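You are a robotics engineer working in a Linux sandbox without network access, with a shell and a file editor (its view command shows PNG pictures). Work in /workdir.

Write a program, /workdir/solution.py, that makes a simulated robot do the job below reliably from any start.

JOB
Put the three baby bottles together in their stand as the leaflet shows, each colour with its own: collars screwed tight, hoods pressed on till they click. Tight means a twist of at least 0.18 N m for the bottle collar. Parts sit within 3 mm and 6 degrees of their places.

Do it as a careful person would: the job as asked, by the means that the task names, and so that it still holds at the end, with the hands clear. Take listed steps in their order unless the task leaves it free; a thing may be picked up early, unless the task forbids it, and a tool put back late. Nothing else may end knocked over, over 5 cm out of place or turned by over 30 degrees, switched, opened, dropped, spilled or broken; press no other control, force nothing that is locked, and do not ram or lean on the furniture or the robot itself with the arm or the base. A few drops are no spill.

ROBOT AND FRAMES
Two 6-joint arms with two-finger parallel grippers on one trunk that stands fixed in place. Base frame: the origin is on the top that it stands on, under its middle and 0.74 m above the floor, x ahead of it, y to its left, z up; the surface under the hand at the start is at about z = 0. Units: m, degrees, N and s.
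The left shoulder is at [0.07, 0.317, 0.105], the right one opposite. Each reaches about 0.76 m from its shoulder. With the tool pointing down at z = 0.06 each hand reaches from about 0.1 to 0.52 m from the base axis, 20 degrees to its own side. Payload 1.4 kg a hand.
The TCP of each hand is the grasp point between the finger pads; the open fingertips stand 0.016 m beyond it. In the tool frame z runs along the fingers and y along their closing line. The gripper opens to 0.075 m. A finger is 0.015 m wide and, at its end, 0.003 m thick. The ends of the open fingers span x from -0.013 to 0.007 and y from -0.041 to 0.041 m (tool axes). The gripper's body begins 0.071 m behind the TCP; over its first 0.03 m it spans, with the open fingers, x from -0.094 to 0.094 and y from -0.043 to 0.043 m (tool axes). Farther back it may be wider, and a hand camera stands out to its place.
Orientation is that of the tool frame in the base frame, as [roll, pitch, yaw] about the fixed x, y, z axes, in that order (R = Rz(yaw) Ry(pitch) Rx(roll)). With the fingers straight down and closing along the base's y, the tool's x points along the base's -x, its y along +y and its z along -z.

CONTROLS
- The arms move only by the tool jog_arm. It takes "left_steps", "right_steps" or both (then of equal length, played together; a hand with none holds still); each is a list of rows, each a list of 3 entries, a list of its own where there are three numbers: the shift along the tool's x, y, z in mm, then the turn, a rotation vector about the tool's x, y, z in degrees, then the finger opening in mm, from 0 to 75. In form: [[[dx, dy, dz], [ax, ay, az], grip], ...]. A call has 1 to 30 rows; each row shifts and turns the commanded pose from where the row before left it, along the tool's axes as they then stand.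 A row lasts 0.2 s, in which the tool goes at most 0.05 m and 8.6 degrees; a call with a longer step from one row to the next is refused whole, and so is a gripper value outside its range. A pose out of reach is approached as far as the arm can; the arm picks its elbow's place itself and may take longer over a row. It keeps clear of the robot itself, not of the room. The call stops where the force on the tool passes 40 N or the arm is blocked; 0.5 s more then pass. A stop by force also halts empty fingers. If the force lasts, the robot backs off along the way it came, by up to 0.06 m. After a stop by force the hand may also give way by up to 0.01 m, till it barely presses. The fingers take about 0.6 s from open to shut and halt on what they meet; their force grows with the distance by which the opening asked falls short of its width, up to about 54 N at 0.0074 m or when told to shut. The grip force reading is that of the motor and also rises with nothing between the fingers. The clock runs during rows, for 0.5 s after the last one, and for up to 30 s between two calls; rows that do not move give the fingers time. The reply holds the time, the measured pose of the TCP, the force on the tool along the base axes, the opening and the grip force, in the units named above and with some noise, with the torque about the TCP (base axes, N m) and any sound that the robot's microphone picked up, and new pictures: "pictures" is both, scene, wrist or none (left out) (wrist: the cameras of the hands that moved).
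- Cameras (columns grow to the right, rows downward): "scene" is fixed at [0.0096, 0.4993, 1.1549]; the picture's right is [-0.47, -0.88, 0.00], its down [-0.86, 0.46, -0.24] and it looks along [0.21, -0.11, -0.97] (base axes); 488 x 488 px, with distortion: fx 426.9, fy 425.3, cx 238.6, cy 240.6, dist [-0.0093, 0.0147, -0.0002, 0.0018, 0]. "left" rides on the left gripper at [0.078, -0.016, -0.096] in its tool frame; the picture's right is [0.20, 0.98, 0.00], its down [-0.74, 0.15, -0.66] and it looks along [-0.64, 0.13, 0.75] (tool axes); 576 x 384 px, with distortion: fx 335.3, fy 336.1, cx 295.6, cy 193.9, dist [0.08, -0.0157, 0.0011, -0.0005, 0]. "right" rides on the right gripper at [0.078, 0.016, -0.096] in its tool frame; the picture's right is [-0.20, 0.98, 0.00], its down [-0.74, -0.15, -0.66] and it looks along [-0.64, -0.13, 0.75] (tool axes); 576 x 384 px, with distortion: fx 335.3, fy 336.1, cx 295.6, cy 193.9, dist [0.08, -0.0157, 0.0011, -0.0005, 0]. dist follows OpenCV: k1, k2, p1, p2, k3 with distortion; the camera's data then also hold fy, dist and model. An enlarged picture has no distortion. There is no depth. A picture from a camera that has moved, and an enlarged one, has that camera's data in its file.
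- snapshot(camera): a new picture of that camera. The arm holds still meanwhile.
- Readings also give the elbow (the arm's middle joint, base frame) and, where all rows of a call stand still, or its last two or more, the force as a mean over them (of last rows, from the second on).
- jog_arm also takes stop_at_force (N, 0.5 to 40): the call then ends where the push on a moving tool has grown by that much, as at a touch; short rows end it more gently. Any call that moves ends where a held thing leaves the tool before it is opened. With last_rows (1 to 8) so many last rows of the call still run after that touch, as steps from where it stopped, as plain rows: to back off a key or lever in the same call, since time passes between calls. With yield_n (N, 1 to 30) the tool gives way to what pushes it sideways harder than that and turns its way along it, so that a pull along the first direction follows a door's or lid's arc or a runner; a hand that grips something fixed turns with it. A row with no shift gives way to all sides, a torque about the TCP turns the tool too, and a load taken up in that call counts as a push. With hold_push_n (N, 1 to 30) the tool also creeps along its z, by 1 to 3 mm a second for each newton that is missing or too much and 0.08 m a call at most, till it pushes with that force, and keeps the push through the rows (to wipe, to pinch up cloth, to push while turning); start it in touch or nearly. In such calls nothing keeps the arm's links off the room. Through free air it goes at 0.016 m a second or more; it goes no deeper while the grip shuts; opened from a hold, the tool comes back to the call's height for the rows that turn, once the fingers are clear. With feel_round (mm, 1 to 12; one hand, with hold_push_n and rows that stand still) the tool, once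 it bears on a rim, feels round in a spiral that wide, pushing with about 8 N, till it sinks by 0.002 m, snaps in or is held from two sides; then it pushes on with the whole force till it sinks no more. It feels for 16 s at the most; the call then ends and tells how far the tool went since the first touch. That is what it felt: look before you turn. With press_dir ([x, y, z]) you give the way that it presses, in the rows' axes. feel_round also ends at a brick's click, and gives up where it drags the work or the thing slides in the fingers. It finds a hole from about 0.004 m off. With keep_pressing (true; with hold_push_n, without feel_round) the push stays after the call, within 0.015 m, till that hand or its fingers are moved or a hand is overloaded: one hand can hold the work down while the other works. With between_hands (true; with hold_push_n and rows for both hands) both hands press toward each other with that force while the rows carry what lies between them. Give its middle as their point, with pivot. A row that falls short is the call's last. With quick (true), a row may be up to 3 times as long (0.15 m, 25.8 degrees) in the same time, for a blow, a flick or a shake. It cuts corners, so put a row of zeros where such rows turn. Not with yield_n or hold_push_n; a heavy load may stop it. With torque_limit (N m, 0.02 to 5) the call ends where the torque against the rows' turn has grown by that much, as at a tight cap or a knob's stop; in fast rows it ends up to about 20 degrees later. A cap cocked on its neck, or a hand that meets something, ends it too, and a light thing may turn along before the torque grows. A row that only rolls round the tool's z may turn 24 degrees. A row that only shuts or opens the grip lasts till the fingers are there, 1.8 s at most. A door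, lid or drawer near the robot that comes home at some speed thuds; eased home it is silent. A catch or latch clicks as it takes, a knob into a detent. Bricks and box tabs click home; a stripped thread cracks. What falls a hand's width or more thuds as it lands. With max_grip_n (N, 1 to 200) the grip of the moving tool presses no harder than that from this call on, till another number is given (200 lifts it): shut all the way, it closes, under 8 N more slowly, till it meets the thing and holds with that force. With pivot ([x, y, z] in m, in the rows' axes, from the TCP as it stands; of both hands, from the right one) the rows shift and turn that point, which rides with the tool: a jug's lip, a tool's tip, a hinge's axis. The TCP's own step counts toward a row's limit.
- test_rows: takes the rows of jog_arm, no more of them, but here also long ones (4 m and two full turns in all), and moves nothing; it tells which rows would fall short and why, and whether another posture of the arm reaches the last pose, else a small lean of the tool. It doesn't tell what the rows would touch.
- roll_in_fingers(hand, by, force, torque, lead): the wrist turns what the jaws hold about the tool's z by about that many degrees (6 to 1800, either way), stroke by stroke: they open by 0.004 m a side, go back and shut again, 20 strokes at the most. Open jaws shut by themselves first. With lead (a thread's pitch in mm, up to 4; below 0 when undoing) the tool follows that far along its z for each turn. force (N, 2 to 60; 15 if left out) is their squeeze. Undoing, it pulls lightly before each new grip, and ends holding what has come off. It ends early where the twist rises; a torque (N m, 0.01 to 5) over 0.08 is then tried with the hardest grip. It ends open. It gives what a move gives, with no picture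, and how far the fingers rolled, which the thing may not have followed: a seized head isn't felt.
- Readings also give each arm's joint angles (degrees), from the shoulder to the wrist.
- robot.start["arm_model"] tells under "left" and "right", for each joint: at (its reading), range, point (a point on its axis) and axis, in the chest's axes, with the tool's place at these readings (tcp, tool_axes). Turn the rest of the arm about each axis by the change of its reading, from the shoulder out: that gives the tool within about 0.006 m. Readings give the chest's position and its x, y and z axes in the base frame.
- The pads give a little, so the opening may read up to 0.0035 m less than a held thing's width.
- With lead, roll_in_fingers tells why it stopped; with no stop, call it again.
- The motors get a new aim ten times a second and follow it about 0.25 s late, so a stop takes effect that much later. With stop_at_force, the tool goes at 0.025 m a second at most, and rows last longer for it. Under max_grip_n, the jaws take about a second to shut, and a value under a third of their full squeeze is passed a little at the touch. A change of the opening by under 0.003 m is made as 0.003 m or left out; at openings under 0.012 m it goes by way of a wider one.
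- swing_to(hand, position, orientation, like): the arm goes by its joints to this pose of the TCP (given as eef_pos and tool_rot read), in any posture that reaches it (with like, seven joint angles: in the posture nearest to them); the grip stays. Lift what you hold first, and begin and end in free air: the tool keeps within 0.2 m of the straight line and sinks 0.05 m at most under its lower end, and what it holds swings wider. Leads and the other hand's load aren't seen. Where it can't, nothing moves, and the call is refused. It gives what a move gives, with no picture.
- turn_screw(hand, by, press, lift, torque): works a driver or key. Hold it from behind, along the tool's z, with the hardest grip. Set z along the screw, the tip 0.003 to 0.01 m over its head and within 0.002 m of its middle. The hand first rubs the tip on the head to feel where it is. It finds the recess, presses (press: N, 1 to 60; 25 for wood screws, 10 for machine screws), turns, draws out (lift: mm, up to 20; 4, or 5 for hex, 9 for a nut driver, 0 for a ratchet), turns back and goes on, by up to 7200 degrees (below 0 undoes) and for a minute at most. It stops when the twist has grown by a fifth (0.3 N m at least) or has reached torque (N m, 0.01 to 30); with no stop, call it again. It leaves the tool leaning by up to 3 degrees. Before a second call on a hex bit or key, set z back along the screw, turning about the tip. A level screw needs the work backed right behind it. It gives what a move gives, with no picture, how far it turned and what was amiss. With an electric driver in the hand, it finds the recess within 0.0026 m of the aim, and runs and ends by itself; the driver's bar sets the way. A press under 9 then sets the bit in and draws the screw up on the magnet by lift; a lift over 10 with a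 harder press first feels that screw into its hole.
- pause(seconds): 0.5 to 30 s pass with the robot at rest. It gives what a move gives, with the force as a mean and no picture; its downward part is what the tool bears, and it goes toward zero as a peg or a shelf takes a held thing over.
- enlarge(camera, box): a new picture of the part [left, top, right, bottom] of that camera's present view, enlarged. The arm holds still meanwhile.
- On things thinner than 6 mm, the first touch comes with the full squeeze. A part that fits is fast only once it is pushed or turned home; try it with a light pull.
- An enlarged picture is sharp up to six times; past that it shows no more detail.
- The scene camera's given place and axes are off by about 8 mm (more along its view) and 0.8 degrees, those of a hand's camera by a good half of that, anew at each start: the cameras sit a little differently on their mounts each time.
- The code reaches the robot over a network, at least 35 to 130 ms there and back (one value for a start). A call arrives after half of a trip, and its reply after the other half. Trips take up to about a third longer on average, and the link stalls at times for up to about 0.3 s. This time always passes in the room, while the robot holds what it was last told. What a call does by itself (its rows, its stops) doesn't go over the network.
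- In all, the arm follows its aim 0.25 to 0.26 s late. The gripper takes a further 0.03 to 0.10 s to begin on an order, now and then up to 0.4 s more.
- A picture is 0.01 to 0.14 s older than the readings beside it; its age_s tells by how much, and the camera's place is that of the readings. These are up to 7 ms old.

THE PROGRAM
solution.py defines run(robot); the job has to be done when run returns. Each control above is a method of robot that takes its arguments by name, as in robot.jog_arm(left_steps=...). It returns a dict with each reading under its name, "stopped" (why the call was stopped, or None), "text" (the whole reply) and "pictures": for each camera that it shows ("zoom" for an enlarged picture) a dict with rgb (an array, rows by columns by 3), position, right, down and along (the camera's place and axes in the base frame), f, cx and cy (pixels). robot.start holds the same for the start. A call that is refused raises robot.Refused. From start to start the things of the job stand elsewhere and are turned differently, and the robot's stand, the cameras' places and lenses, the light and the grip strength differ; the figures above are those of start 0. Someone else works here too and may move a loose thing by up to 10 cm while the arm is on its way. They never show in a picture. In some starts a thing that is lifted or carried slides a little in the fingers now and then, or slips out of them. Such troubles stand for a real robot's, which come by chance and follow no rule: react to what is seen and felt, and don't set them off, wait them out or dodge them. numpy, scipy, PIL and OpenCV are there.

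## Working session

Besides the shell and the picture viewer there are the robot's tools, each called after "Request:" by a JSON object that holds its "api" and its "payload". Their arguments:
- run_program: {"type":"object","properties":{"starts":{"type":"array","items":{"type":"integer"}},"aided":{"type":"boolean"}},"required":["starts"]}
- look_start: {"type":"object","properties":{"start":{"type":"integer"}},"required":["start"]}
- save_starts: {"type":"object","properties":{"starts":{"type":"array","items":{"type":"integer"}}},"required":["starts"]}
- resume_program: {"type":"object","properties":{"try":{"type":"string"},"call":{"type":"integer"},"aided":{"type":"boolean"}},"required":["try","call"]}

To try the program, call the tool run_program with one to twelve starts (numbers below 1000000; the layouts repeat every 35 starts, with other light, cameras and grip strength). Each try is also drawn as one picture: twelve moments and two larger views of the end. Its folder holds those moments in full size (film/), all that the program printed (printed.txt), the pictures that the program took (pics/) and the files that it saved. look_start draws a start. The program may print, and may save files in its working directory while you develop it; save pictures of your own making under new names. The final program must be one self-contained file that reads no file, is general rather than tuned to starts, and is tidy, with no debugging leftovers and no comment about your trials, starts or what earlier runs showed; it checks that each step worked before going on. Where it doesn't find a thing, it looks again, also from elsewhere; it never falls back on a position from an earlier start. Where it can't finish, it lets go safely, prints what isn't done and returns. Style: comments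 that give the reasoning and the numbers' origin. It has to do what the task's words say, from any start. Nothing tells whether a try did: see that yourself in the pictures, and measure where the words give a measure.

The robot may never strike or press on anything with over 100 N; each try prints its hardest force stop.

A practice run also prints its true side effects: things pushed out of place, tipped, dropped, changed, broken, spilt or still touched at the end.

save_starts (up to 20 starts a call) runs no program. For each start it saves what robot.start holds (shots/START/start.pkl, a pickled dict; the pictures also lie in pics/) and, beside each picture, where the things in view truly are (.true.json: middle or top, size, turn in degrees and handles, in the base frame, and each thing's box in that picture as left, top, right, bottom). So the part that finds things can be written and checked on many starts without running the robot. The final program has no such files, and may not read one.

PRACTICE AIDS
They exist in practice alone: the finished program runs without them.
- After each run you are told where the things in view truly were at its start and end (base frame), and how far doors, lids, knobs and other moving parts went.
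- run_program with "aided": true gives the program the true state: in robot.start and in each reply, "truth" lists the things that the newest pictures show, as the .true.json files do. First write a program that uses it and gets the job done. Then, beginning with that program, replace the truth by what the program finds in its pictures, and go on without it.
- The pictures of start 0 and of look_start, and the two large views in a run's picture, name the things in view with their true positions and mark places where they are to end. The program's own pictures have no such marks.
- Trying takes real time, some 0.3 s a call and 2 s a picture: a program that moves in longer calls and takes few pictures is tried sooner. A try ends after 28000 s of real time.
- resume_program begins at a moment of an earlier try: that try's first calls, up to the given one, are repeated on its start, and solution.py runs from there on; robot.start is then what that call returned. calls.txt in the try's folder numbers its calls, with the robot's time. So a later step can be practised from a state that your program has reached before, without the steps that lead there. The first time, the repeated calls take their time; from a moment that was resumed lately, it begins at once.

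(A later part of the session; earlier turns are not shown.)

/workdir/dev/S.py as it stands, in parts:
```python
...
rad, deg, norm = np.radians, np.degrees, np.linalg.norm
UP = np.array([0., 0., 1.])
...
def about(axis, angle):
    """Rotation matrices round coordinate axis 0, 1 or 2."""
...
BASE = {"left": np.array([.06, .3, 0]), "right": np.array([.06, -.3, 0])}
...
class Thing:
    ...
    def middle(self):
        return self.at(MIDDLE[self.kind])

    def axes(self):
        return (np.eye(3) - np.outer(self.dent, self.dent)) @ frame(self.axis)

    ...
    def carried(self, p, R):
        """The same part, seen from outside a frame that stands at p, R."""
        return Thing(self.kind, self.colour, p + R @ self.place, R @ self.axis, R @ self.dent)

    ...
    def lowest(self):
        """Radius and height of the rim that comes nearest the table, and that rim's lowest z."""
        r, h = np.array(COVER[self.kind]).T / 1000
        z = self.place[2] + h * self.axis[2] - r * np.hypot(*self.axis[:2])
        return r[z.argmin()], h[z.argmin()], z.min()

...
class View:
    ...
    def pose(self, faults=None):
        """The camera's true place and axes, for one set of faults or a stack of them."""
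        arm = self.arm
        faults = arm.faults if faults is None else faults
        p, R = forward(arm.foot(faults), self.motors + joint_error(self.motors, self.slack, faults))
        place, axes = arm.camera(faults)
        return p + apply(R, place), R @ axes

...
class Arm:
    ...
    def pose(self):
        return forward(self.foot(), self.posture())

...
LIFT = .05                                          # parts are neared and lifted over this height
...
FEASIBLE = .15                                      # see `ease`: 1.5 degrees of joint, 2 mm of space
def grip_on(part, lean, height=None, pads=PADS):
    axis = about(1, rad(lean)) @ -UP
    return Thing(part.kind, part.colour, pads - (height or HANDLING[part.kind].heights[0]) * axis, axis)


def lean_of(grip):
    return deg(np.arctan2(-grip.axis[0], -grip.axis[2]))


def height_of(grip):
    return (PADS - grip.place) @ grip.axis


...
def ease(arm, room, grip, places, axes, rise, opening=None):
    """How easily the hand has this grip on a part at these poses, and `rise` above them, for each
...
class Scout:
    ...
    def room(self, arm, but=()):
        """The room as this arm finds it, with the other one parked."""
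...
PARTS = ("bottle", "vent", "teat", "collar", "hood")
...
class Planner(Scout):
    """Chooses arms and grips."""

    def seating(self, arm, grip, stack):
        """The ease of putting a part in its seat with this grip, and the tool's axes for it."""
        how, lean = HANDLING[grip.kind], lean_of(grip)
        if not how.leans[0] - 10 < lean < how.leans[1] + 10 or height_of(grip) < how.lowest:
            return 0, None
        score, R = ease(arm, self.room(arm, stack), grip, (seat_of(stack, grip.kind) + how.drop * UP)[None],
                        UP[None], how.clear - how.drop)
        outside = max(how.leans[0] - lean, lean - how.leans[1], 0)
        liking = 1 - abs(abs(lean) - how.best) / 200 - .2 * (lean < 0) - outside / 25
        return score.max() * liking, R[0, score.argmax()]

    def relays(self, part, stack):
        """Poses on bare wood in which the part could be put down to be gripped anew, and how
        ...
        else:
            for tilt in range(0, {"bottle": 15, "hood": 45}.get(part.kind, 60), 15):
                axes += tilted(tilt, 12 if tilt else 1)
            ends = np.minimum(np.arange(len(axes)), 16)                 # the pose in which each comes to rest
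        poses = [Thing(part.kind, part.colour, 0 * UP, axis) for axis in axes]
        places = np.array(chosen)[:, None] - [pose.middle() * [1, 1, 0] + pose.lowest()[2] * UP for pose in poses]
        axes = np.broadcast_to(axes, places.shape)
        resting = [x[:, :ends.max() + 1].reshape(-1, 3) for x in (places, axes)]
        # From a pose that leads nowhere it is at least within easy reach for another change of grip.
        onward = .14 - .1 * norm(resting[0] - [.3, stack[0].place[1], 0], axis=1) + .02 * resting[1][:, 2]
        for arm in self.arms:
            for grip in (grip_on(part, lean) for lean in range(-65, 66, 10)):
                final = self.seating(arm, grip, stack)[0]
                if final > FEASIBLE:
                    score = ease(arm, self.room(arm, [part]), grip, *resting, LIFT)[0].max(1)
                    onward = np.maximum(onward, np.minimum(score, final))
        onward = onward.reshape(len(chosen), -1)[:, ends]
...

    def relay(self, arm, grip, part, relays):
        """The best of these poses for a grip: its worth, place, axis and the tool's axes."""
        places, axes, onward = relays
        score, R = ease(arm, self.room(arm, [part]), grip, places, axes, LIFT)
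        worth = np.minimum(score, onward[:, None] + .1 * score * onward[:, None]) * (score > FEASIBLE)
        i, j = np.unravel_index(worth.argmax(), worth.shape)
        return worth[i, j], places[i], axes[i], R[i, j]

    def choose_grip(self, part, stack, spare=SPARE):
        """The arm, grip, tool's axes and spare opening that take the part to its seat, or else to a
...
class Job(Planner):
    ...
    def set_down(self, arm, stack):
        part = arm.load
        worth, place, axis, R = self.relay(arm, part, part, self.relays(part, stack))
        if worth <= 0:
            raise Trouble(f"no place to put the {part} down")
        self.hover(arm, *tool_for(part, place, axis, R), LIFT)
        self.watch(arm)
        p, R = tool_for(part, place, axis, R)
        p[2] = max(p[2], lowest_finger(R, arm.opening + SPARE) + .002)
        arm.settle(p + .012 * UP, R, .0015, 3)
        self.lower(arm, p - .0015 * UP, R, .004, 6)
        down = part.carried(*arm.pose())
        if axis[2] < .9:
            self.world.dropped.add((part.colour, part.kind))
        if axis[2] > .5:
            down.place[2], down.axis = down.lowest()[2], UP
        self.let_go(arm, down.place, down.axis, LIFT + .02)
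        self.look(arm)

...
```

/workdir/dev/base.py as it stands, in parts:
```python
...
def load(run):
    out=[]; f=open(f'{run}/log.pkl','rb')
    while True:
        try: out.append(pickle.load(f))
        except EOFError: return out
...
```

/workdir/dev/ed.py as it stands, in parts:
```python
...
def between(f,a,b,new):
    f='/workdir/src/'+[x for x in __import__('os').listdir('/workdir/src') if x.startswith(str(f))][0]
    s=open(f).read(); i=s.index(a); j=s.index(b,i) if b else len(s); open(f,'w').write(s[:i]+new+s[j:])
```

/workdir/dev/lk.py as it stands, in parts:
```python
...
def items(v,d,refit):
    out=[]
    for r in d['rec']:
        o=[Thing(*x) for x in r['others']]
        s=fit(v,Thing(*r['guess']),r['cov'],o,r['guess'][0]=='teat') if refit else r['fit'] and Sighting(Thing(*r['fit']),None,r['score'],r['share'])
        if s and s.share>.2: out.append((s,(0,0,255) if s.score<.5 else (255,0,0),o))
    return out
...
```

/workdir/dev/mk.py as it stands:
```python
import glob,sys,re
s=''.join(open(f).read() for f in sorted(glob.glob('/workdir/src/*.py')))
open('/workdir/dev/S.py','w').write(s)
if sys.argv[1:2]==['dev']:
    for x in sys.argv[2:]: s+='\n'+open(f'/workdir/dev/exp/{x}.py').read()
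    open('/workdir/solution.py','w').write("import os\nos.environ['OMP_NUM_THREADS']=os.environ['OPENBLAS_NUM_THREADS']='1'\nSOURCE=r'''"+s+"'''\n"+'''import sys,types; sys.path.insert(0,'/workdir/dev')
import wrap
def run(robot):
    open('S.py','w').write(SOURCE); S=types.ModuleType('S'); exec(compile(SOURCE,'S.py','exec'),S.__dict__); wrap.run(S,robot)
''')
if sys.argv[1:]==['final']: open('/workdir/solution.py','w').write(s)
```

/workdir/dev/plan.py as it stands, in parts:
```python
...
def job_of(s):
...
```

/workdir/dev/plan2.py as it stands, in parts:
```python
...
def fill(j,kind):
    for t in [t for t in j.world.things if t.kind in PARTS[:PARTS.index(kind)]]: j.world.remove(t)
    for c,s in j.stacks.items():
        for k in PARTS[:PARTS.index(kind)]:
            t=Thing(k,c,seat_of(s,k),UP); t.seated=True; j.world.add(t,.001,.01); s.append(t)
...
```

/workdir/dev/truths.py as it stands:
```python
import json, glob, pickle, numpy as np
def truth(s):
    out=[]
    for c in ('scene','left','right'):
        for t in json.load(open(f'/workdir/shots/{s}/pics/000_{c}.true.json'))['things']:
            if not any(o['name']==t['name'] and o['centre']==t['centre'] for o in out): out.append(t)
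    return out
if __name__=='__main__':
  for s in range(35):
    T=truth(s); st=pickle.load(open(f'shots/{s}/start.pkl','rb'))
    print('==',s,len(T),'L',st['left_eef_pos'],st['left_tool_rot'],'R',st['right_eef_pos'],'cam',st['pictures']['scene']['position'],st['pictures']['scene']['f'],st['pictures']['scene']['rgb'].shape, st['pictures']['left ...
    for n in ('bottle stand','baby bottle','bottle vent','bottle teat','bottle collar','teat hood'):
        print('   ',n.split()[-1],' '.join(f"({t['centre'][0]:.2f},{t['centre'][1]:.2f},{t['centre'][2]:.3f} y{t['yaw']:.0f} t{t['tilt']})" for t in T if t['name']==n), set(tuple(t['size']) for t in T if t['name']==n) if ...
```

```bash
cd /workdir; cat dev/plan2.py; cat dev/plan3.py; sed -n 1,60p dev/plan.py
```

```text
"plans for dropped parts: how many picks till seated"
import sys; sys.path.insert(0,'/workdir/dev')
from plan import *
def fill(j,kind):
    for t in [t for t in j.world.things if t.kind in PARTS[:PARTS.index(kind)]]: j.world.remove(t)
    for c,s in j.stacks.items():
        for k in PARTS[:PARTS.index(kind)]:
            t=Thing(k,c,seat_of(s,k),UP); t.seated=True; j.world.add(t,.001,.01); s.append(t)
def chain_of(j,t,stack):
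    out=[]
    for i in range(6):
        try: arm,grip,R,sp=j.choose_grip(t,stack)
        except (Trouble,TypeError): return out+['NOGRIP']
        sc=j.seating(arm,grip,stack)[0]; out.append(f'{arm.side[0]}{lean_of(grip):.0f}h{1000*height_of(grip):.0f}')
        if sc>=FEASIBLE: return out+[f'seat{sc:.1f}']
        w,place,axis,R=j.relay(arm,grip,t,j.relays(t,stack))
        if w<=0: return out+['NOPLACE']
        out.append(f'>{deg(np.arccos(axis[2])):.0f}'); t.place,t.axis=place.copy(),axis.copy()
        if axis[2]>.5: t.place[2],t.axis=0,UP
    return out+['LOOP']
if __name__=='__main__':
  kind,tilt=sys.argv[1],float(sys.argv[2]); rng=np.random.default_rng(1)
  for s in map(int,sys.argv[3:]):
    j=job_of(s); fill(j,kind); t=[t for t in j.world.things if t.kind==kind][0]; stack=j.stacks[t.colour]
    while True:
        p=np.r_[rng.uniform(.15,.48),stack[0].place[1]+rng.uniform(-.35,.35),0]
        if min(norm((o.middle()-p)[:2]) for o in j.world.things if o is not t)>.075 and min(norm(p-b) for b in BASE.values())>.14: break
    t.axis=about(2,rng.uniform(0,6.3))@about(1,rad(tilt))@UP; t.place=p; t.place=p-t.lowest()[2]*UP; t0=time.time()
    print(s,p[:2],t.axis,*chain_of(j,t,stack),f'{time.time()-t0:.0f}s',flush=True)
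"plans for all parts of all true layouts"
import sys; sys.path.insert(0,'/workdir/dev')
from plan2 import *
from multiprocessing import Pool
def one(s):
    out={}
    for kind in PARTS:
        for i,c in enumerate(COLOURS):
            j=job_of(s); fill(j,kind); ts=[t for t in j.world.things if t.kind==kind and not t.seated]
            if len(ts)<=i: continue
            try: out[s,kind,i]=chain_of(j,ts[i],j.stacks[c])
            except Trouble as e: out[s,kind,i]=[str(e)]
            if kind=='hood':
                try: a,g,az=j.choose_stroke(j.stacks[c]); out[s,'screw',i]=[f'seat{deg(az[0]-az[2])/100:.1f}']
                except Trouble: out[s,'screw',i]=['NOROOM']
    return out
if __name__=='__main__':
    with Pool(2) as P: O={k:v for o in P.map(one,range(35),1) for k,v in o.items()}
    pickle.dump(O,open(f'/tmp/plan3_{sys.argv[1]}.pkl','wb'))
    old=pickle.load(open(f'/tmp/plan3_{sys.argv[2]}.pkl','rb')) if sys.argv[2:] else {}
    bad=lambda v: not v[-1].startswith('seat') or float(v[-1][4:])<.45 or len(v)>4
    print(len(O),'relays',sum(len(v)>2 for v in O.values()))
    for k,v in O.items():
        if bad(v) or k in old and bad(old[k]): print(k,*v,'   was' if old else '',*old.get(k,[]))
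"offline planning on the true layouts"
import sys; sys.path.insert(0,'/workdir/dev')
from sv import *
from truths import truth
def job_of(s):
    st=pickle.load(open(f'/workdir/shots/{s}/start.pkl','rb')); lo=S.lookouts; S.lookouts=lambda a:None; j=Job(Fake(st)); S.lookouts=lo; T=truth(s); n=Counter(); boards=[]
    for t in T:
        k=t['name'].split()[-1]; c=np.array(t['centre'])
        if k=='stand':
            for i,col in zip((-1,0,1),COLOURS):
                r=Thing('ring',col,np.r_[(c+.09*i*about(2,rad(t['yaw']))[:,0])[:2],BOARD],UP); r.seated=True; j.world.add(r,.001,.01); j.stacks[col]=[r]
            mid=c[1]
        elif k in HALF:
            ax=about(2,rad(t['yaw']-90))@about(1,rad(t['tilt']))@UP; x=Thing(k,COLOURS[n[k]%3],c-HALF[k]*ax,ax); n[k]+=1; j.world.add(x,.001,.01); x.credit=2
        elif k=='board': boards.append(c)
    j.wall,j.leaflet,j.floor=min(mid-.75,-.6),(.456 if s==13 else .566,mid-LEAFLET,mid+LEAFLET),BOARD
    j.pegs=[np.array([.33+i*.105,mid+.33]) for i in(-1,0,1)]
    c=j.table.cells; wood=~((abs(c[...,0]-.325)<.16)&(abs(abs(c[...,1]-mid)-.32)<.12))&(norm(c-[j.stacks['pink'][0].place[:2]],axis=-1)>.1)&(abs(c[...,1]-mid)<.52)&(c[...,0]>.1)
    j.table.counts[0]=5; j.table.sums[0]=5*wood; j.pegs=[]
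    return j
LEAFLET=getattr(S,'LEAFLET',.225)
if __name__=='__main__':
  for s in map(int,sys.argv[1:]) if sys.argv[1:] else range(35):
    j=job_of(s); out=[]
    for t in j.world.things:
        if t.kind in('bottle','vent') and t.axis[2]<.5:
            best=(0,)
            for arm in j.arms:
                room=j.room(arm,[t])
                for lean in range(-135,140,5):
                    sc=max(ease(arm,room,grip_on(t,lean,h),t.place[None],t.axis[None],LIFT)[0].max() for h in HANDLING[t.kind].heights)
                    best=max(best,(sc,lean))
            if best[0]<.6: out.append(f'{t.kind}{t.middle()[:2]} az{deg(np.arctan2(t.axis[1],t.axis[0])):.0f} leaf{t.middle()[1]-j.leaflet[2]+LEAFLET:.2f} {np.array(best)}')
    if out: print(s,*out)
def job_at(run,n=None):
    "the job's world as the run knew it after call n"
    from lk import looks,find
    run=find(run); T=pickle.load(open(run+'/table.pkl','rb')); f=open(run+'/log.pkl','rb'); st=pickle.load(f)[3]; st['pictures']={c:getpic(st,c) for c in st['pictures']}
    lo=S.lookouts; S.lookouts=lambda a:None; j=Job(Fake(st)); S.lookouts=lo; K=looks(run); n=n or max(K)
    for k in sorted(K):
        if k<=n: d=K[k]; j.arms[d['side']=='right'].faults=d['faults']
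    for x,h,seated,cr in d['things']:
        t=Thing(*x); t.seated,t.credit,t.holder=seated,cr,h and j.arms[h=='right']; j.world.add(t,.001,.01)
    for t in j.world.things:
        if t.kind=='ring' and t.seated: j.stacks[t.colour]=[t]+sorted([o for o in j.world.things if o.seated and o.kind!='ring' and norm((o.place-t.place)[:2])<.02],key=lambda o:PARTS.index(o.kind))
    j.leaflet,j.pegs,j.floor=T['leaflet'],T['pegs'],BOARD; j.wall=min(np.mean([s[0].place[1] for s in j.stacks.values()])-.75,-.6)
    j.table.counts[:]=5; j.table.sums[:]=5.5*np.array(T['means']); return j
def why(j,t,arm):
    room=j.room(arm,[t])
    for h in HANDLING[t.kind].heights:
      rows=[]
      for lean in range(-145,146,5):
        g=grip_on(t,lean,h); R=frame(t.axis)@about(2,AZIMUTHS)@swing(g.axis,UP); p=t.place-R@g.place
        q=[inverse(arm.foot(),p+l*upward(R),R) for l in(0,LIFT)]; lw=deg(np.minimum(*map(arm.leeway,q))); op=width_of(g)+SPARE
        for i in np.nonzero((lw>0)&(abs(R[:,2,1])<.6))[0]:
            gap=[1000*room.gap_at(arm.foot(),qq[i:i+1],hand_balls(arm.side,op,l))[0] for qq,l in zip(q,(None,g))]; dig=1000*(p[i,2]-lowest_finger(R[i],op)-t.lowest()[2])
            rows.append((min(lw[i]/10,min(gap)/15,(dig+6)/6,(.6-abs(R[i,2,1]))/.15),lean,lw[i],*gap,dig,R[i,2,1],*deg(q[0][i])))
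      for r in sorted(rows)[-3:]: print(arm.side,h,'score lean leeway gaps dig level q',np.array(r).round(1))
```

```bash
cd /workdir; cat > dev/plan5.py <<'E'
"fallen parts anywhere: how many picks till seated, with noise on the grip"
import sys; sys.path.insert(0,'/workdir/dev')
from plan2 import *
from multiprocessing import Pool
def chain5(j,t,stack,rng,most=10):
    out=[]
    for i in range(most):
        try: g=j.choose_grip(t,stack)
        except Trouble: g=None
        if not g: return out+['NOGRIP']
        arm,grip,R,sp=g; grip=grip_on(t,lean_of(grip)+rng.normal(0,3),height_of(grip))
        sc=j.seating(arm,grip,stack)[0]; out.append(f'{arm.side[0]}{lean_of(grip):.0f}')
        if sc>=FEASIBLE: return out+['seat']
        w,place,axis,R=j.relay(arm,grip,t,j.relays(t,stack))
        if w<=0: return out+['NOPLACE']
        if hasattr(j,'laid'): j.laid.append((stack[-1],place,axis))
        out[-1]+=f'>{deg(np.arccos(axis[2])):.0f}'; t.place,t.axis=place.copy(),about(2,rng.normal(0,.03))@axis
        if axis[2]>.5: t.place[2],t.axis=0,UP
        elif t.kind=='vent': t.axis=about(2,np.arctan2(*axis[1::-1]))@about(1,rad(78))@UP; t.place[2]-=t.lowest()[2]
    return out+['LOOP']
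def one(a):
    s,kind,tilt,seed=a; rng=np.random.default_rng([s,seed,PARTS.index(kind),tilt]); j=job_of(s); fill(j,kind)
    ts=[t for t in j.world.things if t.kind==kind and not t.seated]
    if not ts: return a,None
    t=ts[rng.integers(len(ts))]; stack=j.stacks[t.colour]
    while True:
        p=np.r_[rng.uniform(.12,.48),stack[0].place[1]+rng.uniform(-.35,.4),0]
        if min(norm((o.middle()-p)[:2]) for o in j.world.things if o is not t)>.075 and min(norm(p-b) for b in BASE.values())>.14: break
    t.axis=about(2,rng.uniform(0,6.3))@about(1,rad(tilt))@UP; t.place=p; t.place=p-t.lowest()[2]*UP-(t.middle()-t.place)*[1,1,0]; t0=time.process_time()
    try: c=chain5(j,t,stack,rng)
    except Trouble as e: c=['TROUBLE']
    return a,(c,time.process_time()-t0)
if __name__=='__main__':
    cases=[(c.split(':')[0],int(c.split(':')[1]),int(c.split(':')[2])) for c in sys.argv[2:]]
    with Pool(2) as P: O=P.map(one,[(s,k,tl,seed) for k,tl,n in cases for s in range(35) for seed in range(n)],1)
    pickle.dump(O,open(f'/tmp/plan5_{sys.argv[1]}.pkl','wb'))
    for k,tl,n in cases:
        R=[(a,r) for a,r in O if a[1:3]==(k,tl) and r]
        print(k,tl,len(R),sorted(Counter((r[0][-1],len(r[0])-1) for a,r in R).items()),'cpu/step',round(sum(r[1] for a,r in R)/sum(len(r[0]) for a,r in R),1))
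        for a,r in R:
            if len(r[0])>6 or r[0][-1] not in('seat','NOGRIP'): print('    ',a[0],a[3],*r[0])
E
export OMP_NUM_THREADS=1 OPENBLAS_NUM_THREADS=1; time python3 dev/plan5.py old teat:113:2 collar:90:1 collar:180:1 hood:90:1 hood:180:1
```

```text
teat 113 70 [(('LOOP', 10), 3), (('NOGRIP', 0), 15), (('seat', 2), 28), (('seat', 3), 18), (('seat', 4), 3), (('seat', 6), 1), (('seat', 9), 1), (('seat', 10), 1)] cpu/step 0.6
     6 1 l112>113 l109>113 l109>113 l108>113 l111>113 l106>113 l111>113 l109>113 l108>113 l107>113 LOOP
     9 0 r118>113 r116>113 r116>113 r115>113 r98>45 r28 seat
     11 1 r113>113 r108>113 r116>113 r104>113 r109>113 l110>113 r109>113 r109>113 l104>113 r109>113 LOOP
     20 0 r117>113 l117>113 l112>113 l110>113 l110>113 l114>113 l111>113 l105>113 l98>45 l21 seat
     24 1 l111>113 l111>113 l113>113 l109>113 l110>113 l109>113 l105>113 l95>45 l20 seat
     31 1 l113>113 l114>113 l113>113 l111>113 l113>113 l116>113 l115>113 l117>113 l112>113 l113>113 LOOP
collar 90 35 [(('seat', 1), 6), (('seat', 2), 27), (('seat', 3), 2)] cpu/step 1.3
collar 180 35 [(('NOPLACE', 1), 5), (('seat', 2), 1), (('seat', 3), 28), (('seat', 4), 1)] cpu/step 1.3
     22 0 l145 NOPLACE
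     24 0 r146 NOPLACE
     26 0 l144 NOPLACE
     27 0 l145 NOPLACE
     31 0 l146 NOPLACE
hood 90 35 [(('seat', 1), 8), (('seat', 2), 27)] cpu/step 1.2
hood 180 35 [(('NOPLACE', 1), 3), (('seat', 2), 28), (('seat', 3), 4)] cpu/step 0.8
     6 0 l145 NOPLACE
     15 0 l144 NOPLACE
     17 0 l146 NOPLACE
real	5m35.147s
user	10m35.982s
sys	0m25.155s
```

```bash
cd /workdir; python3 - <<'E'
import sys; sys.path.insert(0,'dev'); from ed import *
between('60','''        # From a pose that leads nowhere''','''    def relay(self''','''
        def picking(arm, grip):
            return ease(arm, self.room(arm, [part]), grip, *resting, LIFT)[0].max(1)

        # From a pose that leads nowhere it is at least within easy reach for another change of grip. On its
        # side it should allow one square to its axis, since with that it can be stood up.
        square = np.max([picking(arm, grip_on(part, lean)) for arm in self.arms for lean in (-80, 80)], 0)
        onward = .14 - .1 * norm(resting[0] - [.3, stack[0].place[1], 0], axis=1) + .02 * resting[1][:, 2]
        onward -= .06 * (1 - np.minimum(square, 1)) * (resting[1][:, 2] < .5)
        for arm in self.arms:
            for grip in (grip_on(part, lean) for lean in range(-65, 66, 10)):
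                final = self.seating(arm, grip, stack)[0]
                if final > FEASIBLE:
                    onward = np.maximum(onward, np.minimum(picking(arm, grip), final))
        onward = onward.reshape(len(chosen), -1)[:, ends]
        onward *= np.interp(axes[..., 2], *(([-.25, 0], [.4, 1]) if long else ([0, .7, .97, 1], [.3, .5, .7, 1])))
        for top, place, axis in self.laid:          # a pose that was tried for this step has not helped
            if top is stack[-1]:
                onward[(norm(places - place, axis=-1) < .04) & (axes @ axis > .8)] *= .6
        return places.reshape(-1, 3), axes.reshape(-1, 3), onward.ravel()

''')
sub('60','''    """Chooses arms and grips."""

''','''    """Chooses arms and grips."""

    def __init__(self, robot):
        super().__init__(robot)
        self.laid = []                              # each relay so far: the stack's top then, the place and the axis

''')
sub('60','''        down = part.carried(*arm.pose())
        if axis[2] < .9:''','''        self.laid.append((stack[-1], place, axis))
        down = part.carried(*arm.pose())
        if axis[2] < .9:''')
E
python3 dev/mk.py; awk 'length>120' dev/S.py; export OMP_NUM_THREADS=1 OPENBLAS_NUM_THREADS=1; time python3 dev/plan5.py new teat:113:2 collar:90:1 collar:180:1 hood:90:1 hood:180:1
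```

```text
teat 113 70 [(('NOGRIP', 0), 15), (('seat', 2), 28), (('seat', 3), 22), (('seat', 4), 5)] cpu/step 0.6
collar 90 35 [(('seat', 1), 6), (('seat', 2), 27), (('seat', 3), 2)] cpu/step 1.4
collar 180 35 [(('NOPLACE', 1), 5), (('seat', 2), 3), (('seat', 3), 27)] cpu/step 1.6
     22 0 l145 NOPLACE
     24 0 r146 NOPLACE
     26 0 l144 NOPLACE
     27 0 l145 NOPLACE
     31 0 l146 NOPLACE
hood 90 35 [(('seat', 1), 8), (('seat', 2), 27)] cpu/step 1.3
hood 180 35 [(('NOPLACE', 1), 3), (('seat', 2), 28), (('seat', 3), 4)] cpu/step 1.0
     6 0 l145 NOPLACE
     15 0 l144 NOPLACE
     17 0 l146 NOPLACE
real	5m55.951s
user	11m17.531s
sys	0m24.896s
```

```bash
cd /workdir; cat > /tmp/d.py <<'E'
import sys; sys.path.insert(0,'/workdir/dev')
import plan5
from plan5 import *
def ch(j,t,stack,rng):
    arm,grip,R,sp=j.choose_grip(t,stack); rel=j.relays(t,stack); print(t.place,arm.side,lean_of(grip),height_of(grip),sp)
    for lean in (125,130,135,138,140,142,144,145,146,148):
        g=grip_on(t,lean,height_of(grip)); sc=ease(arm,j.room(arm,[t]),g,rel[0],rel[1],LIFT)[0]
        print(lean,'pick',ease(arm,j.room(arm,[t]),g,t.place[None],t.axis[None],LIFT)[0].max().round(2),'relay',j.relay(arm,g,t,rel)[0].round(2),'best score',sc.max().round(2),(sc.max(1)>FEASIBLE).sum())
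    return ['x']
plan5.chain5=ch
for a in ((22,'collar',180,0),(26,'collar',180,0),(15,'hood',180,0),(3,'collar',180,0)): plan5.one(a)
E
python3 /tmp/d.py
```

```text
[0.258 0.362 0.027] left 140.0 0.005 0.017
125 pick 0.0 relay 0.04 best score 1.08 71
130 pick 0.0 relay 0.04 best score 1.08 65
135 pick 0.0 relay 0.04 best score 1.04 61
138 pick 0.01 relay 0.04 best score 0.81 50
140 pick 0.22 relay 0.04 best score 0.55 44
142 pick 0.45 relay 0.04 best score 0.37 21
144 pick 0.69 relay 0.0 best score 0.14 0
145 pick 0.81 relay 0.0 best score 0.11 0
146 pick 0.93 relay 0.0 best score 0.09 0
148 pick 1.02 relay 0.0 best score 0.1 0
[0.207 0.034 0.027] left 140.0 0.005 0.017
125 pick 0.0 relay 0.04 best score 1.06 83
130 pick 0.0 relay 0.04 best score 1.06 75
135 pick 0.0 relay 0.04 best score 1.05 67
138 pick 0.0 relay 0.04 best score 0.82 59
140 pick 0.21 relay 0.04 best score 0.56 49
142 pick 0.44 relay 0.04 best score 0.38 34
144 pick 0.68 relay 0.0 best score 0.15 0
145 pick 0.8 relay 0.0 best score 0.09 0
146 pick 0.92 relay 0.0 best score 0.13 0
148 pick 1.0 relay 0.0 best score 0.11 0
[0.223 0.508 0.047] left 140.0 0.007000000000000001 0.017
125 pick 0.0 relay 0.23 best score 1.08 70
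130 pick 0.24 relay 0.23 best score 1.08 63
135 pick 0.81 relay 0.23 best score 1.04 54
138 pick 1.0 relay 0.22 best score 0.74 51
140 pick 1.01 relay 0.22 best score 0.51 43
142 pick 1.02 relay 0.19 best score 0.34 30
144 pick 1.03 relay 0.0 best score 0.12 0
145 pick 1.04 relay 0.0 best score 0.1 0
146 pick 1.04 relay 0.0 best score 0.11 0
148 pick 1.05 relay 0.0 best score 0.13 0
[0.429 0.403 0.027] left 140.0 0.005 0.017
125 pick 0.0 relay 0.04 best score 1.07 71
130 pick 0.0 relay 0.04 best score 1.07 59
135 pick 0.0 relay 0.04 best score 1.03 51
138 pick 0.0 relay 0.04 best score 0.78 45
140 pick 0.22 relay 0.04 best score 0.54 40
142 pick 0.44 relay 0.04 best score 0.37 27
144 pick 0.68 relay 0.0 best score 0.14 0
145 pick 0.8 relay 0.0 best score 0.11 0
146 pick 0.92 relay 0.0 best score 0.13 0
148 pick 1.0 relay 0.0 best score 0.11 0
```

```bash
cd /workdir; export OMP_NUM_THREADS=1 OPENBLAS_NUM_THREADS=1; ls /tmp/plan3_* 2>/dev/null; cat old/src_ctx19/*.py > dev/S.py; time python3 dev/plan3.py c19 | head -30; python3 dev/mk.py
```

```text
/tmp/plan3_a.pkl
/tmp/plan3_b.pkl
/tmp/plan3_before11.pkl
/tmp/plan3_c.pkl
/tmp/plan3_d.pkl
/tmp/plan3_new.pkl
/tmp/plan3_plate.pkl
/tmp/plan3_root.pkl
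605 relays 42
(13, 'bottle', 0) NOGRIP 
(13, 'collar', 2) l30h14 seat0.4 
(13, 'hood', 2) l35h28 seat0.4 
(13, 'screw', 2) seat0.4 
real	2m27.971s
user	4m47.403s
sys	0m0.901s
```

```bash
cd /workdir; export OMP_NUM_THREADS=1 OPENBLAS_NUM_THREADS=1; python3 dev/mk.py; grep -c "self.laid" dev/S.py; time python3 dev/plan3.py c20 c19 | head -30; python3 - <<'E'
import pickle
a,b=(pickle.load(open(f'/tmp/plan3_{x}.pkl','rb')) for x in('c19','c20'))
print(len(a),len(b),[(k,a[k],b[k]) for k in a if a[k]!=b[k]])
E
```

```text
3
605 relays 42
(13, 'bottle', 0) NOGRIP    was NOGRIP
(13, 'collar', 2) l30h14 seat0.4    was l30h14 seat0.4
(13, 'hood', 2) l35h28 seat0.4    was l35h28 seat0.4
(13, 'screw', 2) seat0.4    was seat0.4
605 605 []
real	2m26.807s
user	4m46.756s
sys	0m1.154s
```

```bash
cd /workdir; python3 dev/mk.py final; cp solution.py old/solution_run068.py; cp -r src old/src_ctx19b; python3 dev/mk.py dev dropteat; head -c 100 solution.py
```

```text
import os
os.environ['OMP_NUM_THREADS']=os.environ['OPENBLAS_NUM_THREADS']='1'
SOURCE=r'''"""Assembl
```

Request:
{"api": "run_program", "payload": {"starts": [3023,3032,3005,3011,3015,3026,3019,3008], "aided": true}}

```text
start 3023: the program ran to its end; ended at 1402 s after 751 calls; force stops 0; side effects: none; picture: runs/067_start3023/film.png
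truly, at the start (base frame, m): bottle stand middle [0.262, 0.272, 0.016], turned 158.0 degrees; baby bottle middle [0.279, 0.787, 0.026], turned 178.0 degrees; bottle vent middle [0.096, 0.506, 0.017], turned 108.0 degrees; bottle teat middle [0.008, 0.533, 0.019], turned -7.0 degrees; baby bottle middle [0.417, 0.588, 0.063], turned -80.0 degrees; bottle vent middle [0.29, 0.613, 0.02], turned 73.0 degrees; bottle teat middle [0.339, 0.524, 0.027], turned -27.0 degrees; baby bottle middle [0.156, 0.69, 0.063], turned -60.0 degrees; bottle vent middle [0.419, 0.712, 0.016], turned 115.0 degrees; bottle teat middle [0.261, 0.454, 0.022], turned 102.0 degrees; bottle collar middle [0.379, 0.067, 0.019], turned 9.0 degrees; teat hood middle [0.363, -0.143, 0.032], turned 111.0 degrees; teat hood middle [0.373, -0.011, 0.032], turned 168.0 degrees; bottle collar middle [0.283, 0.03, 0.022], turned 83.0 degrees; teat hood middle [0.102, -0.104, 0.032], turned 49.0 degrees; leaflet middle [0.557, 0.262, 0.133], turned -92.0 degrees
truly, at the end (base frame, m): bottle stand middle [0.261, 0.269, 0.016], turned 156.0 degrees; baby bottle middle [0.342, 0.235, 0.064], turned -169.0 degrees; bottle vent middle [0.341, 0.235, 0.091], turned 106.0 degrees; bottle teat middle [0.18, 0.305, 0.147], turned -5.0 degrees; baby bottle middle [0.261, 0.27, 0.064], turned 175.0 degrees; bottle vent middle [0.18, 0.304, 0.091], turned -146.0 degrees; bottle teat middle [0.261, 0.269, 0.147], turned -66.0 degrees; baby bottle middle [0.18, 0.305, 0.064], turned -78.0 degrees; bottle vent middle [0.26, 0.269, 0.091], turned 165.0 degrees; bottle teat middle [0.342, 0.235, 0.147], turned 119.0 degrees; bottle collar middle [0.379, 0.067, 0.019], turned 9.0 degrees; teat hood middle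 [0.363, -0.143, 0.032], turned 111.0 degrees; teat hood middle [0.373, -0.011, 0.032], turned 168.0 degrees; bottle collar middle [0.283, 0.03, 0.022], turned 83.0 degrees; teat hood middle [0.102, -0.104, 0.032], turned 49.0 degrees; drying board middle [0.275, 0.593, 0.022], turned -92.0 degrees
274 the right arm was stopped in row 7 (right hand): the held thing left the tool; th
309 the pink bottle does not sit in its place
END [4.0, 4.0, 4.0] MB 260 troubles 11 calls 751 robot 1402 wall 1611 cpu 219

start 3032: the program ran to its end; ended at 768 s after 445 calls; force stops 0; side effects: none; picture: runs/067_start3032/film.png
truly, at the start (base frame, m): bottle stand middle [0.321, 0.164, 0.016], turned -140.0 degrees; baby bottle middle [0.325, 0.55, 0.063], turned -90.0 degrees; bottle vent middle [0.061, 0.587, 0.012], turned -23.0 degrees; bottle teat middle [0.254, 0.537, 0.027], turned 132.0 degrees; baby bottle middle [0.451, 0.392, 0.063], turned 135.0 degrees; bottle vent middle [0.37, 0.459, 0.02], turned -143.0 degrees; bottle teat middle [0.437, 0.574, 0.027], turned 78.0 degrees; baby bottle middle [0.092, 0.455, 0.055], turned -28.0 degrees; bottle vent middle [0.299, 0.372, 0.016], turned 132.0 degrees; bottle teat middle [0.339, 0.622, 0.023], turned -141.0 degrees; bottle collar middle [0.393, -0.261, 0.022], turned 83.0 degrees; teat hood middle [0.492, -0.143, 0.03], turned 65.0 degrees; bottle collar middle [0.154, -0.111, 0.02], turned 135.0 degrees; teat hood middle [0.396, -0.165, 0.032], turned -150.0 degrees; bottle collar middle [0.307, -0.016, 0.019], turned 97.0 degrees; teat hood middle [0.211, -0.234, 0.032], turned 55.0 degrees
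truly, at the end (base frame, m): bottle stand middle [0.321, 0.164, 0.016], turned -140.0 degrees; baby bottle middle [0.388, 0.221, 0.064], turned -119.0 degrees; bottle vent middle [0.253, 0.106, 0.091], turned 118.0 degrees; bottle teat middle [0.253, 0.105, 0.147], turned 16.0 degrees; baby bottle middle [0.32, 0.164, 0.064], turned 88.0 degrees; bottle vent middle [0.388, 0.221, 0.091], turned 65.0 degrees; bottle teat middle [0.389, 0.222, 0.147], turned 38.0 degrees; baby bottle middle [0.253, 0.107, 0.064], turned -166.0 degrees; bottle vent middle [0.32, 0.164, 0.091], turned 23.0 degrees; bottle teat middle [0.321, 0.164, 0.147], turned -95.0 degrees; bottle collar middle [0.393, -0.261, 0.022], turned 83.0 degrees; teat hood middle [0.492, -0.143, 0.03], turned 65.0 degrees; bottle collar middle [0.154, -0.111, 0.02], turned 135.0 degrees; teat hood middle [0.396, -0.165, 0.032], turned -150.0 degrees; bottle collar middle [0.307, -0.016, 0.019], turned 97.0 degrees; teat hood middle [0.211, -0.234, 0.032], turned 55.0 degrees
295 the left arm was dropped on purpose
336 the left arm was dropped on purpose
END [4.0, 4.0, 4.0] MB 236 troubles 6 calls 445 robot 768 wall 883 cpu 74

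start 3005: the program ran to its end; ended at 1344 s after 681 calls; force stops 0; side effects: none; picture: runs/067_start3005/film.png
truly, at the start (base frame, m): bottle stand middle [0.425, 0.161, 0.016], turned 54.0 degrees; baby bottle middle [0.401, 0.582, 0.063], turned 147.0 degrees; bottle vent middle [0.225, 0.418, 0.016], turned -77.0 degrees; bottle teat middle [0.079, 0.451, 0.019], turned 138.0 degrees; baby bottle middle [0.527, 0.578, 0.063], turned 23.0 degrees; bottle vent middle [0.317, 0.441, 0.02], turned 148.0 degrees; bottle teat middle [0.423, 0.371, 0.027], turned -95.0 degrees; baby bottle middle [0.259, 0.687, 0.026], turned 6.0 degrees; bottle vent middle [0.424, 0.5, 0.02], turned 162.0 degrees; bottle teat middle [0.512, 0.354, 0.024], turned 147.0 degrees; bottle collar middle [0.547, -0.094, 0.02], turned -153.0 degrees; teat hood middle [0.365, -0.062, 0.032], turned -158.0 degrees; bottle collar middle [0.268, -0.153, 0.022], turned -19.0 degrees; teat hood middle [0.438, -0.28, 0.029], turned 169.0 degrees; bottle collar middle [0.446, -0.118, 0.022], turned 120.0 degrees; teat hood middle [0.286, -0.262, 0.032], turned 175.0 degrees
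truly, at the end (base frame, m): bottle stand middle [0.425, 0.161, 0.016], turned 54.0 degrees; baby bottle middle [0.372, 0.09, 0.064], turned 12.0 degrees; bottle vent middle [0.372, 0.091, 0.091], turned 49.0 degrees; bottle teat middle [0.372, 0.09, 0.147], turned -80.0 degrees; baby bottle middle [0.426, 0.161, 0.064], turned -26.0 degrees; bottle vent middle [0.425, 0.161, 0.091], turned 74.0 degrees; bottle teat middle [0.425, 0.161, 0.147], turned -106.0 degrees; baby bottle middle [0.477, 0.232, 0.064], turned -119.0 degrees; bottle vent middle [0.478, 0.232, 0.091], turned 38.0 degrees; bottle teat middle [0.478, 0.233, 0.147], turned 133.0 degrees; bottle collar middle [0.547, -0.094, 0.02], turned -153.0 degrees; teat hood middle [0.365, -0.062, 0.032], turned -158.0 degrees; bottle collar middle [0.268, -0.153, 0.022], turned -19.0 degrees; teat hood middle [0.438, -0.28, 0.029], turned 169.0 degrees; bottle collar middle [0.446, -0.118, 0.022], turned 120.0 degrees; teat hood middle [0.286, -0.262, 0.032], turned 175.0 degrees
303 the left arm was dropped on purpose
317 the left arm was stopped in row 4 (left hand): the held thing left the tool; the 
END [4.0, 4.0, 4.0] MB 232 troubles 11 calls 681 robot 1344 wall 1610 cpu 272

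start 3011: the program ran to its end; ended at 835 s after 462 calls; force stops 0; side effects: none; picture: runs/067_start3011/film.png
truly, at the start (base frame, m): bottle stand middle [0.311, -0.221, 0.016], turned -153.0 degrees; baby bottle middle [0.315, 0.039, 0.063], turned -84.0 degrees; bottle vent middle [0.245, -0.053, 0.017], turned 168.0 degrees; bottle teat middle [0.202, 0.136, 0.023], turned 79.0 degrees; baby bottle middle [0.455, 0.182, 0.063], turned 14.0 degrees; baby bottle middle [0.206, 0.277, 0.026], turned 4.0 degrees; bottle vent middle [0.465, 0.014, 0.02], turned -56.0 degrees; bottle teat middle [0.53, -0.002, 0.027], turned -52.0 degrees; bottle collar middle [0.48, -0.435, 0.022], turned -71.0 degrees; teat hood middle [0.375, -0.646, 0.032], turned 25.0 degrees; bottle collar middle [0.276, -0.575, 0.022], turned 8.0 degrees; teat hood middle [0.449, -0.54, 0.032], turned 101.0 degrees; bottle collar middle [0.4, -0.426, 0.021], turned -10.0 degrees; teat hood middle [0.185, -0.662, 0.028], turned 166.0 degrees; drying board middle [0.375, 0.085, 0.022], turned -90.0 degrees; yellow towel middle [0.284, 0.496, 0.015], its own corners [[0.179, 0.369, 0.001], [0.37, 0.378, 0.002], [0.381, 0.619, 0.001], [0.188, 0.613, 0.001]], 33% lying open
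truly, at the end (base frame, m): bottle stand middle [0.311, -0.221, 0.016], turned -153.0 degrees; baby bottle middle [0.389, -0.18, 0.064], turned -84.0 degrees; bottle vent middle [0.233, -0.261, 0.091], turned 84.0 degrees; bottle teat middle [0.389, -0.18, 0.147], turned -50.0 degrees; baby bottle middle [0.31, -0.221, 0.064], turned -41.0 degrees; bottle vent middle [0.311, -0.221, 0.091], turned 43.0 degrees; bottle teat middle [0.31, -0.221, 0.147], turned 123.0 degrees; baby bottle middle [0.233, -0.261, 0.064], turned 128.0 degrees; bottle vent middle [0.389, -0.18, 0.091], turned 112.0 degrees; bottle teat middle [0.233, -0.261, 0.147], turned -99.0 degrees; bottle collar middle [0.48, -0.435, 0.022], turned -71.0 degrees; teat hood middle [0.375, -0.646, 0.032], turned 25.0 degrees; bottle collar middle [0.276, -0.575, 0.022], turned 8.0 degrees; teat hood middle [0.449, -0.54, 0.032], turned 101.0 degrees; bottle collar middle [0.4, -0.426, 0.021], turned -10.0 degrees; teat hood middle [0.185, -0.662, 0.028], turned 166.0 degrees
111 the left arm was stopped in row 7 (left hand): the held thing left the tool; the 
193 the blue vent is no longer where it was
END [4.0, 4.0, 4.0] MB 229 troubles 8 calls 462 robot 835 wall 919 cpu 70

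start 3015: the program ran to its end; ended at 763 s after 446 calls; force stops 0; side effects: none; picture: runs/067_start3015/film.png
truly, at the start (base frame, m): bottle stand middle [0.416, -0.289, 0.016], turned -37.0 degrees; baby bottle middle [0.395, 0.11, 0.063], turned 78.0 degrees; bottle vent middle [0.193, 0.133, 0.012], turned -157.0 degrees; bottle teat middle [0.169, -0.017, 0.019], turned 136.0 degrees; baby bottle middle [0.512, -0.02, 0.063], turned -125.0 degrees; bottle vent middle [0.545, 0.248, 0.012], turned -85.0 degrees; bottle teat middle [0.339, 0.016, 0.027], turned 35.0 degrees; baby bottle middle [0.31, 0.111, 0.063], turned 120.0 degrees; bottle vent middle [0.415, 0.202, 0.017], turned 2.0 degrees; bottle teat middle [0.428, 0.018, 0.027], turned -90.0 degrees; bottle collar middle [0.548, -0.502, 0.019], turned -1.0 degrees; teat hood middle [0.356, -0.581, 0.032], turned -167.0 degrees; bottle collar middle [0.203, -0.607, 0.019], turned 88.0 degrees; teat hood middle [0.445, -0.566, 0.032], turned 3.0 degrees; bottle collar middle [0.399, -0.655, 0.022], turned -2.0 degrees; teat hood middle [0.198, -0.445, 0.028], turned 82.0 degrees
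truly, at the end (base frame, m): bottle stand middle [0.416, -0.289, 0.016], turned -37.0 degrees; bottle vent middle [0.417, -0.289, 0.091], turned 117.0 degrees; teat hood middle [0.356, -0.581, 0.032], turned -167.0 degrees; bottle collar middle [0.203, -0.607, 0.019], turned 88.0 degrees; teat hood middle [0.445, -0.566, 0.032], turned 3.0 degrees; bottle collar middle [0.399, -0.655, 0.022], turned -2.0 degrees; teat hood middle [0.198, -0.445, 0.028], turned 82.0 degrees; drip dish middle [0.095, 0.465, 0.023], turned -90.0 degrees; drying board middle [0.055, 0.51, 0.004], turned -90.0 degrees; yellow towel middle [0.284, 0.496, 0.015], its own corners [[0.179, 0.369, 0.001], [0.37, 0.378, 0.002], [0.381, 0.619, 0.001], [0.188, 0.613, 0.001]], 33% lying open; drying board middle [0.377, -0.565, 0.004], turned -87.0 degrees
313 the right arm was dropped on purpose
329 the right arm was dropped on purpose
END [4.0, 4.0, 4.0] MB 233 troubles 6 calls 446 robot 763 wall 845 cpu 72

start 3026: the program ran to its end; ended at 738 s after 401 calls; force stops 0; side effects: none; picture: runs/067_start3026/film.png
truly, at the start (base frame, m): bottle stand middle [0.384, -0.101, 0.016], turned 13.0 degrees; baby bottle middle [0.367, 0.394, 0.063], turned -89.0 degrees; bottle vent middle [0.144, 0.419, 0.012], turned 84.0 degrees; bottle teat middle [0.277, 0.36, 0.027], turned -43.0 degrees; baby bottle middle [0.462, 0.392, 0.063], turned -30.0 degrees; bottle vent middle [0.389, 0.292, 0.02], turned 6.0 degrees; bottle teat middle [0.436, 0.164, 0.019], turned -153.0 degrees; bottle vent middle [0.375, 0.447, 0.016], turned -134.0 degrees; bottle teat middle [0.523, 0.307, 0.027], turned 90.0 degrees; bottle collar middle [0.448, -0.289, 0.022], turned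 -114.0 degrees; teat hood middle [0.328, -0.475, 0.03], turned 28.0 degrees; bottle collar middle [0.299, -0.325, 0.022], turned 177.0 degrees; teat hood middle [0.475, -0.375, 0.032], turned -171.0 degrees; bottle collar middle [0.477, -0.48, 0.019], turned 54.0 degrees; teat hood middle [0.202, -0.441, 0.029], turned 23.0 degrees; drying board middle [0.368, 0.329, 0.022], turned -89.0 degrees
truly, at the end (base frame, m): bottle stand middle [0.384, -0.101, 0.016], turned 13.0 degrees; baby bottle middle [0.299, -0.121, 0.064], turned -162.0 degrees; bottle vent middle [0.47, -0.081, 0.091], turned 60.0 degrees; bottle teat middle [0.299, -0.122, 0.147], turned -125.0 degrees; baby bottle middle [0.384, -0.101, 0.064], turned -103.0 degrees; bottle vent middle [0.384, -0.1, 0.091], turned 93.0 degrees; bottle teat middle [0.383, -0.101, 0.147], turned 174.0 degrees; baby bottle middle [0.47, -0.081, 0.064], turned -6.0 degrees; bottle teat middle [0.466, 0.141, 0.011], turned 84.0 degrees; bottle collar middle [0.448, -0.289, 0.022], turned -114.0 degrees; teat hood middle [0.328, -0.475, 0.03], turned 28.0 degrees; bottle collar middle [0.299, -0.325, 0.022], turned 177.0 degrees; teat hood middle [0.475, -0.375, 0.032], turned -171.0 degrees; bottle collar middle [0.477, -0.48, 0.019], turned 54.0 degrees; teat hood middle [0.202, -0.441, 0.029], turned 23.0 degrees; drip dish middle [0.095, 0.665, 0.023], turned -90.0 degrees
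312 the left arm was dropped on purpose
329 the left arm was dropped on purpose
END [4.0, 4.0, 4.0] MB 238 troubles 6 calls 401 robot 738 wall 789 cpu 52

start 3019: the program ran to its end; ended at 867 s after 469 calls; force stops 0; side effects: none; picture: runs/067_start3019/film.png
truly, at the start (base frame, m): bottle stand middle [0.418, -0.152, 0.016], turned 85.0 degrees; baby bottle middle [0.395, 0.231, 0.063], turned -40.0 degrees; bottle vent middle [0.191, 0.071, 0.017], turned 118.0 degrees; bottle teat middle [0.292, 0.31, 0.023], turned 79.0 degrees; baby bottle middle [0.499, 0.282, 0.063], turned 132.0 degrees; bottle vent middle [0.337, 0.123, 0.02], turned 58.0 degrees; baby bottle middle [0.218, 0.377, 0.026], turned 178.0 degrees; bottle vent middle [0.48, 0.174, 0.02], turned 110.0 degrees; bottle teat middle [0.495, 0.073, 0.027], turned -52.0 degrees; bottle collar middle [0.493, -0.344, 0.022], turned -134.0 degrees; teat hood middle [0.329, -0.487, 0.032], turned -169.0 degrees; bottle collar middle [0.167, -0.389, 0.014], turned -116.0 degrees; teat hood middle [0.391, -0.581, 0.029], turned -83.0 degrees; bottle collar middle [0.354, -0.367, 0.022], turned 30.0 degrees; teat hood middle [0.256, -0.36, 0.032], turned -87.0 degrees; drying board middle [0.37, 0.172, 0.022], turned -93.0 degrees
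truly, at the end (base frame, m): bottle stand middle [0.418, -0.152, 0.016], turned 85.0 degrees; bottle vent middle [0.427, -0.065, 0.091], turned 55.0 degrees; bottle teat middle [0.411, -0.239, 0.147], turned 165.0 degrees; baby bottle middle [0.418, -0.152, 0.064], turned 99.0 degrees; bottle teat middle [0.427, -0.065, 0.147], turned -38.0 degrees; baby bottle middle [0.427, -0.064, 0.064], turned 79.0 degrees; bottle vent middle [0.419, -0.152, 0.091], turned 92.0 degrees; bottle teat middle [0.419, -0.152, 0.147], turned -20.0 degrees; teat hood middle [0.329, -0.487, 0.032], turned -169.0 degrees; bottle collar middle [0.167, -0.389, 0.014], turned -116.0 degrees; teat hood middle [0.391, -0.581, 0.029], turned -83.0 degrees; bottle collar middle [0.354, -0.367, 0.022], turned 30.0 degrees; teat hood middle [0.256, -0.36, 0.032], turned -87.0 degrees; drip dish middle [0.095, 0.565, 0.023], turned -90.0 degrees; wooden knob middle [0.008, 0.565, 0.028], turned -90.0 degrees; drying board middle [0.055, 0.61, 0.004], turned -90.0 degrees
300 the right arm was dropped on purpose
302 the beige teat has slipped
END [4.0, 4.0, 4.0] MB 234 troubles 9 calls 469 robot 868 wall 974 cpu 91

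start 3008: the program ran to its end; ended at 590 s after 349 calls; force stops 0; side effects: none; picture: runs/067_start3008/film.png
truly, at the start (base frame, m): bottle stand middle [0.423, -0.255, 0.016], turned -113.0 degrees; baby bottle middle [0.355, 0.178, 0.063], turned -49.0 degrees; bottle vent middle [0.279, -0.03, 0.016], turned 44.0 degrees; bottle teat middle [0.178, 0.08, 0.019], turned -31.0 degrees; baby bottle middle [0.445, 0.17, 0.063], turned 101.0 degrees; bottle vent middle [0.555, 0.129, 0.017], turned -56.0 degrees; baby bottle middle [0.152, -0.049, 0.055], turned -115.0 degrees; bottle vent middle [0.444, 0.088, 0.02], turned 121.0 degrees; bottle teat middle [0.505, -0.016, 0.027], turned 60.0 degrees; bottle collar middle [0.478, -0.508, 0.022], turned -161.0 degrees; teat hood middle [0.479, -0.674, 0.03], turned -47.0 degrees; bottle collar middle [0.151, -0.591, 0.014], turned -20.0 degrees; teat hood middle [0.502, -0.586, 0.032], turned -99.0 degrees; bottle collar middle [0.395, -0.506, 0.022], turned 45.0 degrees; teat hood middle [0.301, -0.599, 0.032], turned 31.0 degrees; drying board middle [0.375, 0.085, 0.022], turned -90.0 degrees
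truly, at the end (base frame, m): bottle stand middle [0.423, -0.255, 0.016], turned -113.0 degrees; baby bottle middle [0.458, -0.175, 0.064], turned -59.0 degrees; bottle vent middle [0.458, -0.174, 0.091], turned -176.0 degrees; bottle teat middle [0.458, -0.174, 0.147], turned -83.0 degrees; baby bottle middle [0.424, -0.255, 0.064], turned 135.0 degrees; baby bottle middle [0.39, -0.336, 0.064], turned -125.0 degrees; bottle teat middle [0.391, -0.336, 0.147], turned 19.0 degrees; bottle collar middle [0.478, -0.508, 0.022], turned -161.0 degrees; teat hood middle [0.479, -0.674, 0.03], turned -47.0 degrees; bottle collar middle [0.151, -0.591, 0.014], turned -20.0 degrees; teat hood middle [0.502, -0.586, 0.032], turned -99.0 degrees; bottle collar middle [0.395, -0.506, 0.022], turned 45.0 degrees; teat hood middle [0.301, -0.599, 0.032], turned 31.0 degrees; drip dish middle [0.095, 0.465, 0.023], turned -90.0 degrees; wooden knob middle [0.008, 0.465, 0.028], turned -90.0 degrees; drip grid middle [0.095, 0.562, 0.017], turned -90.0 degrees
END [4.0, 4.0, 4.0] MB 231 troubles 3 calls 349 robot 590 wall 657 cpu 44
```

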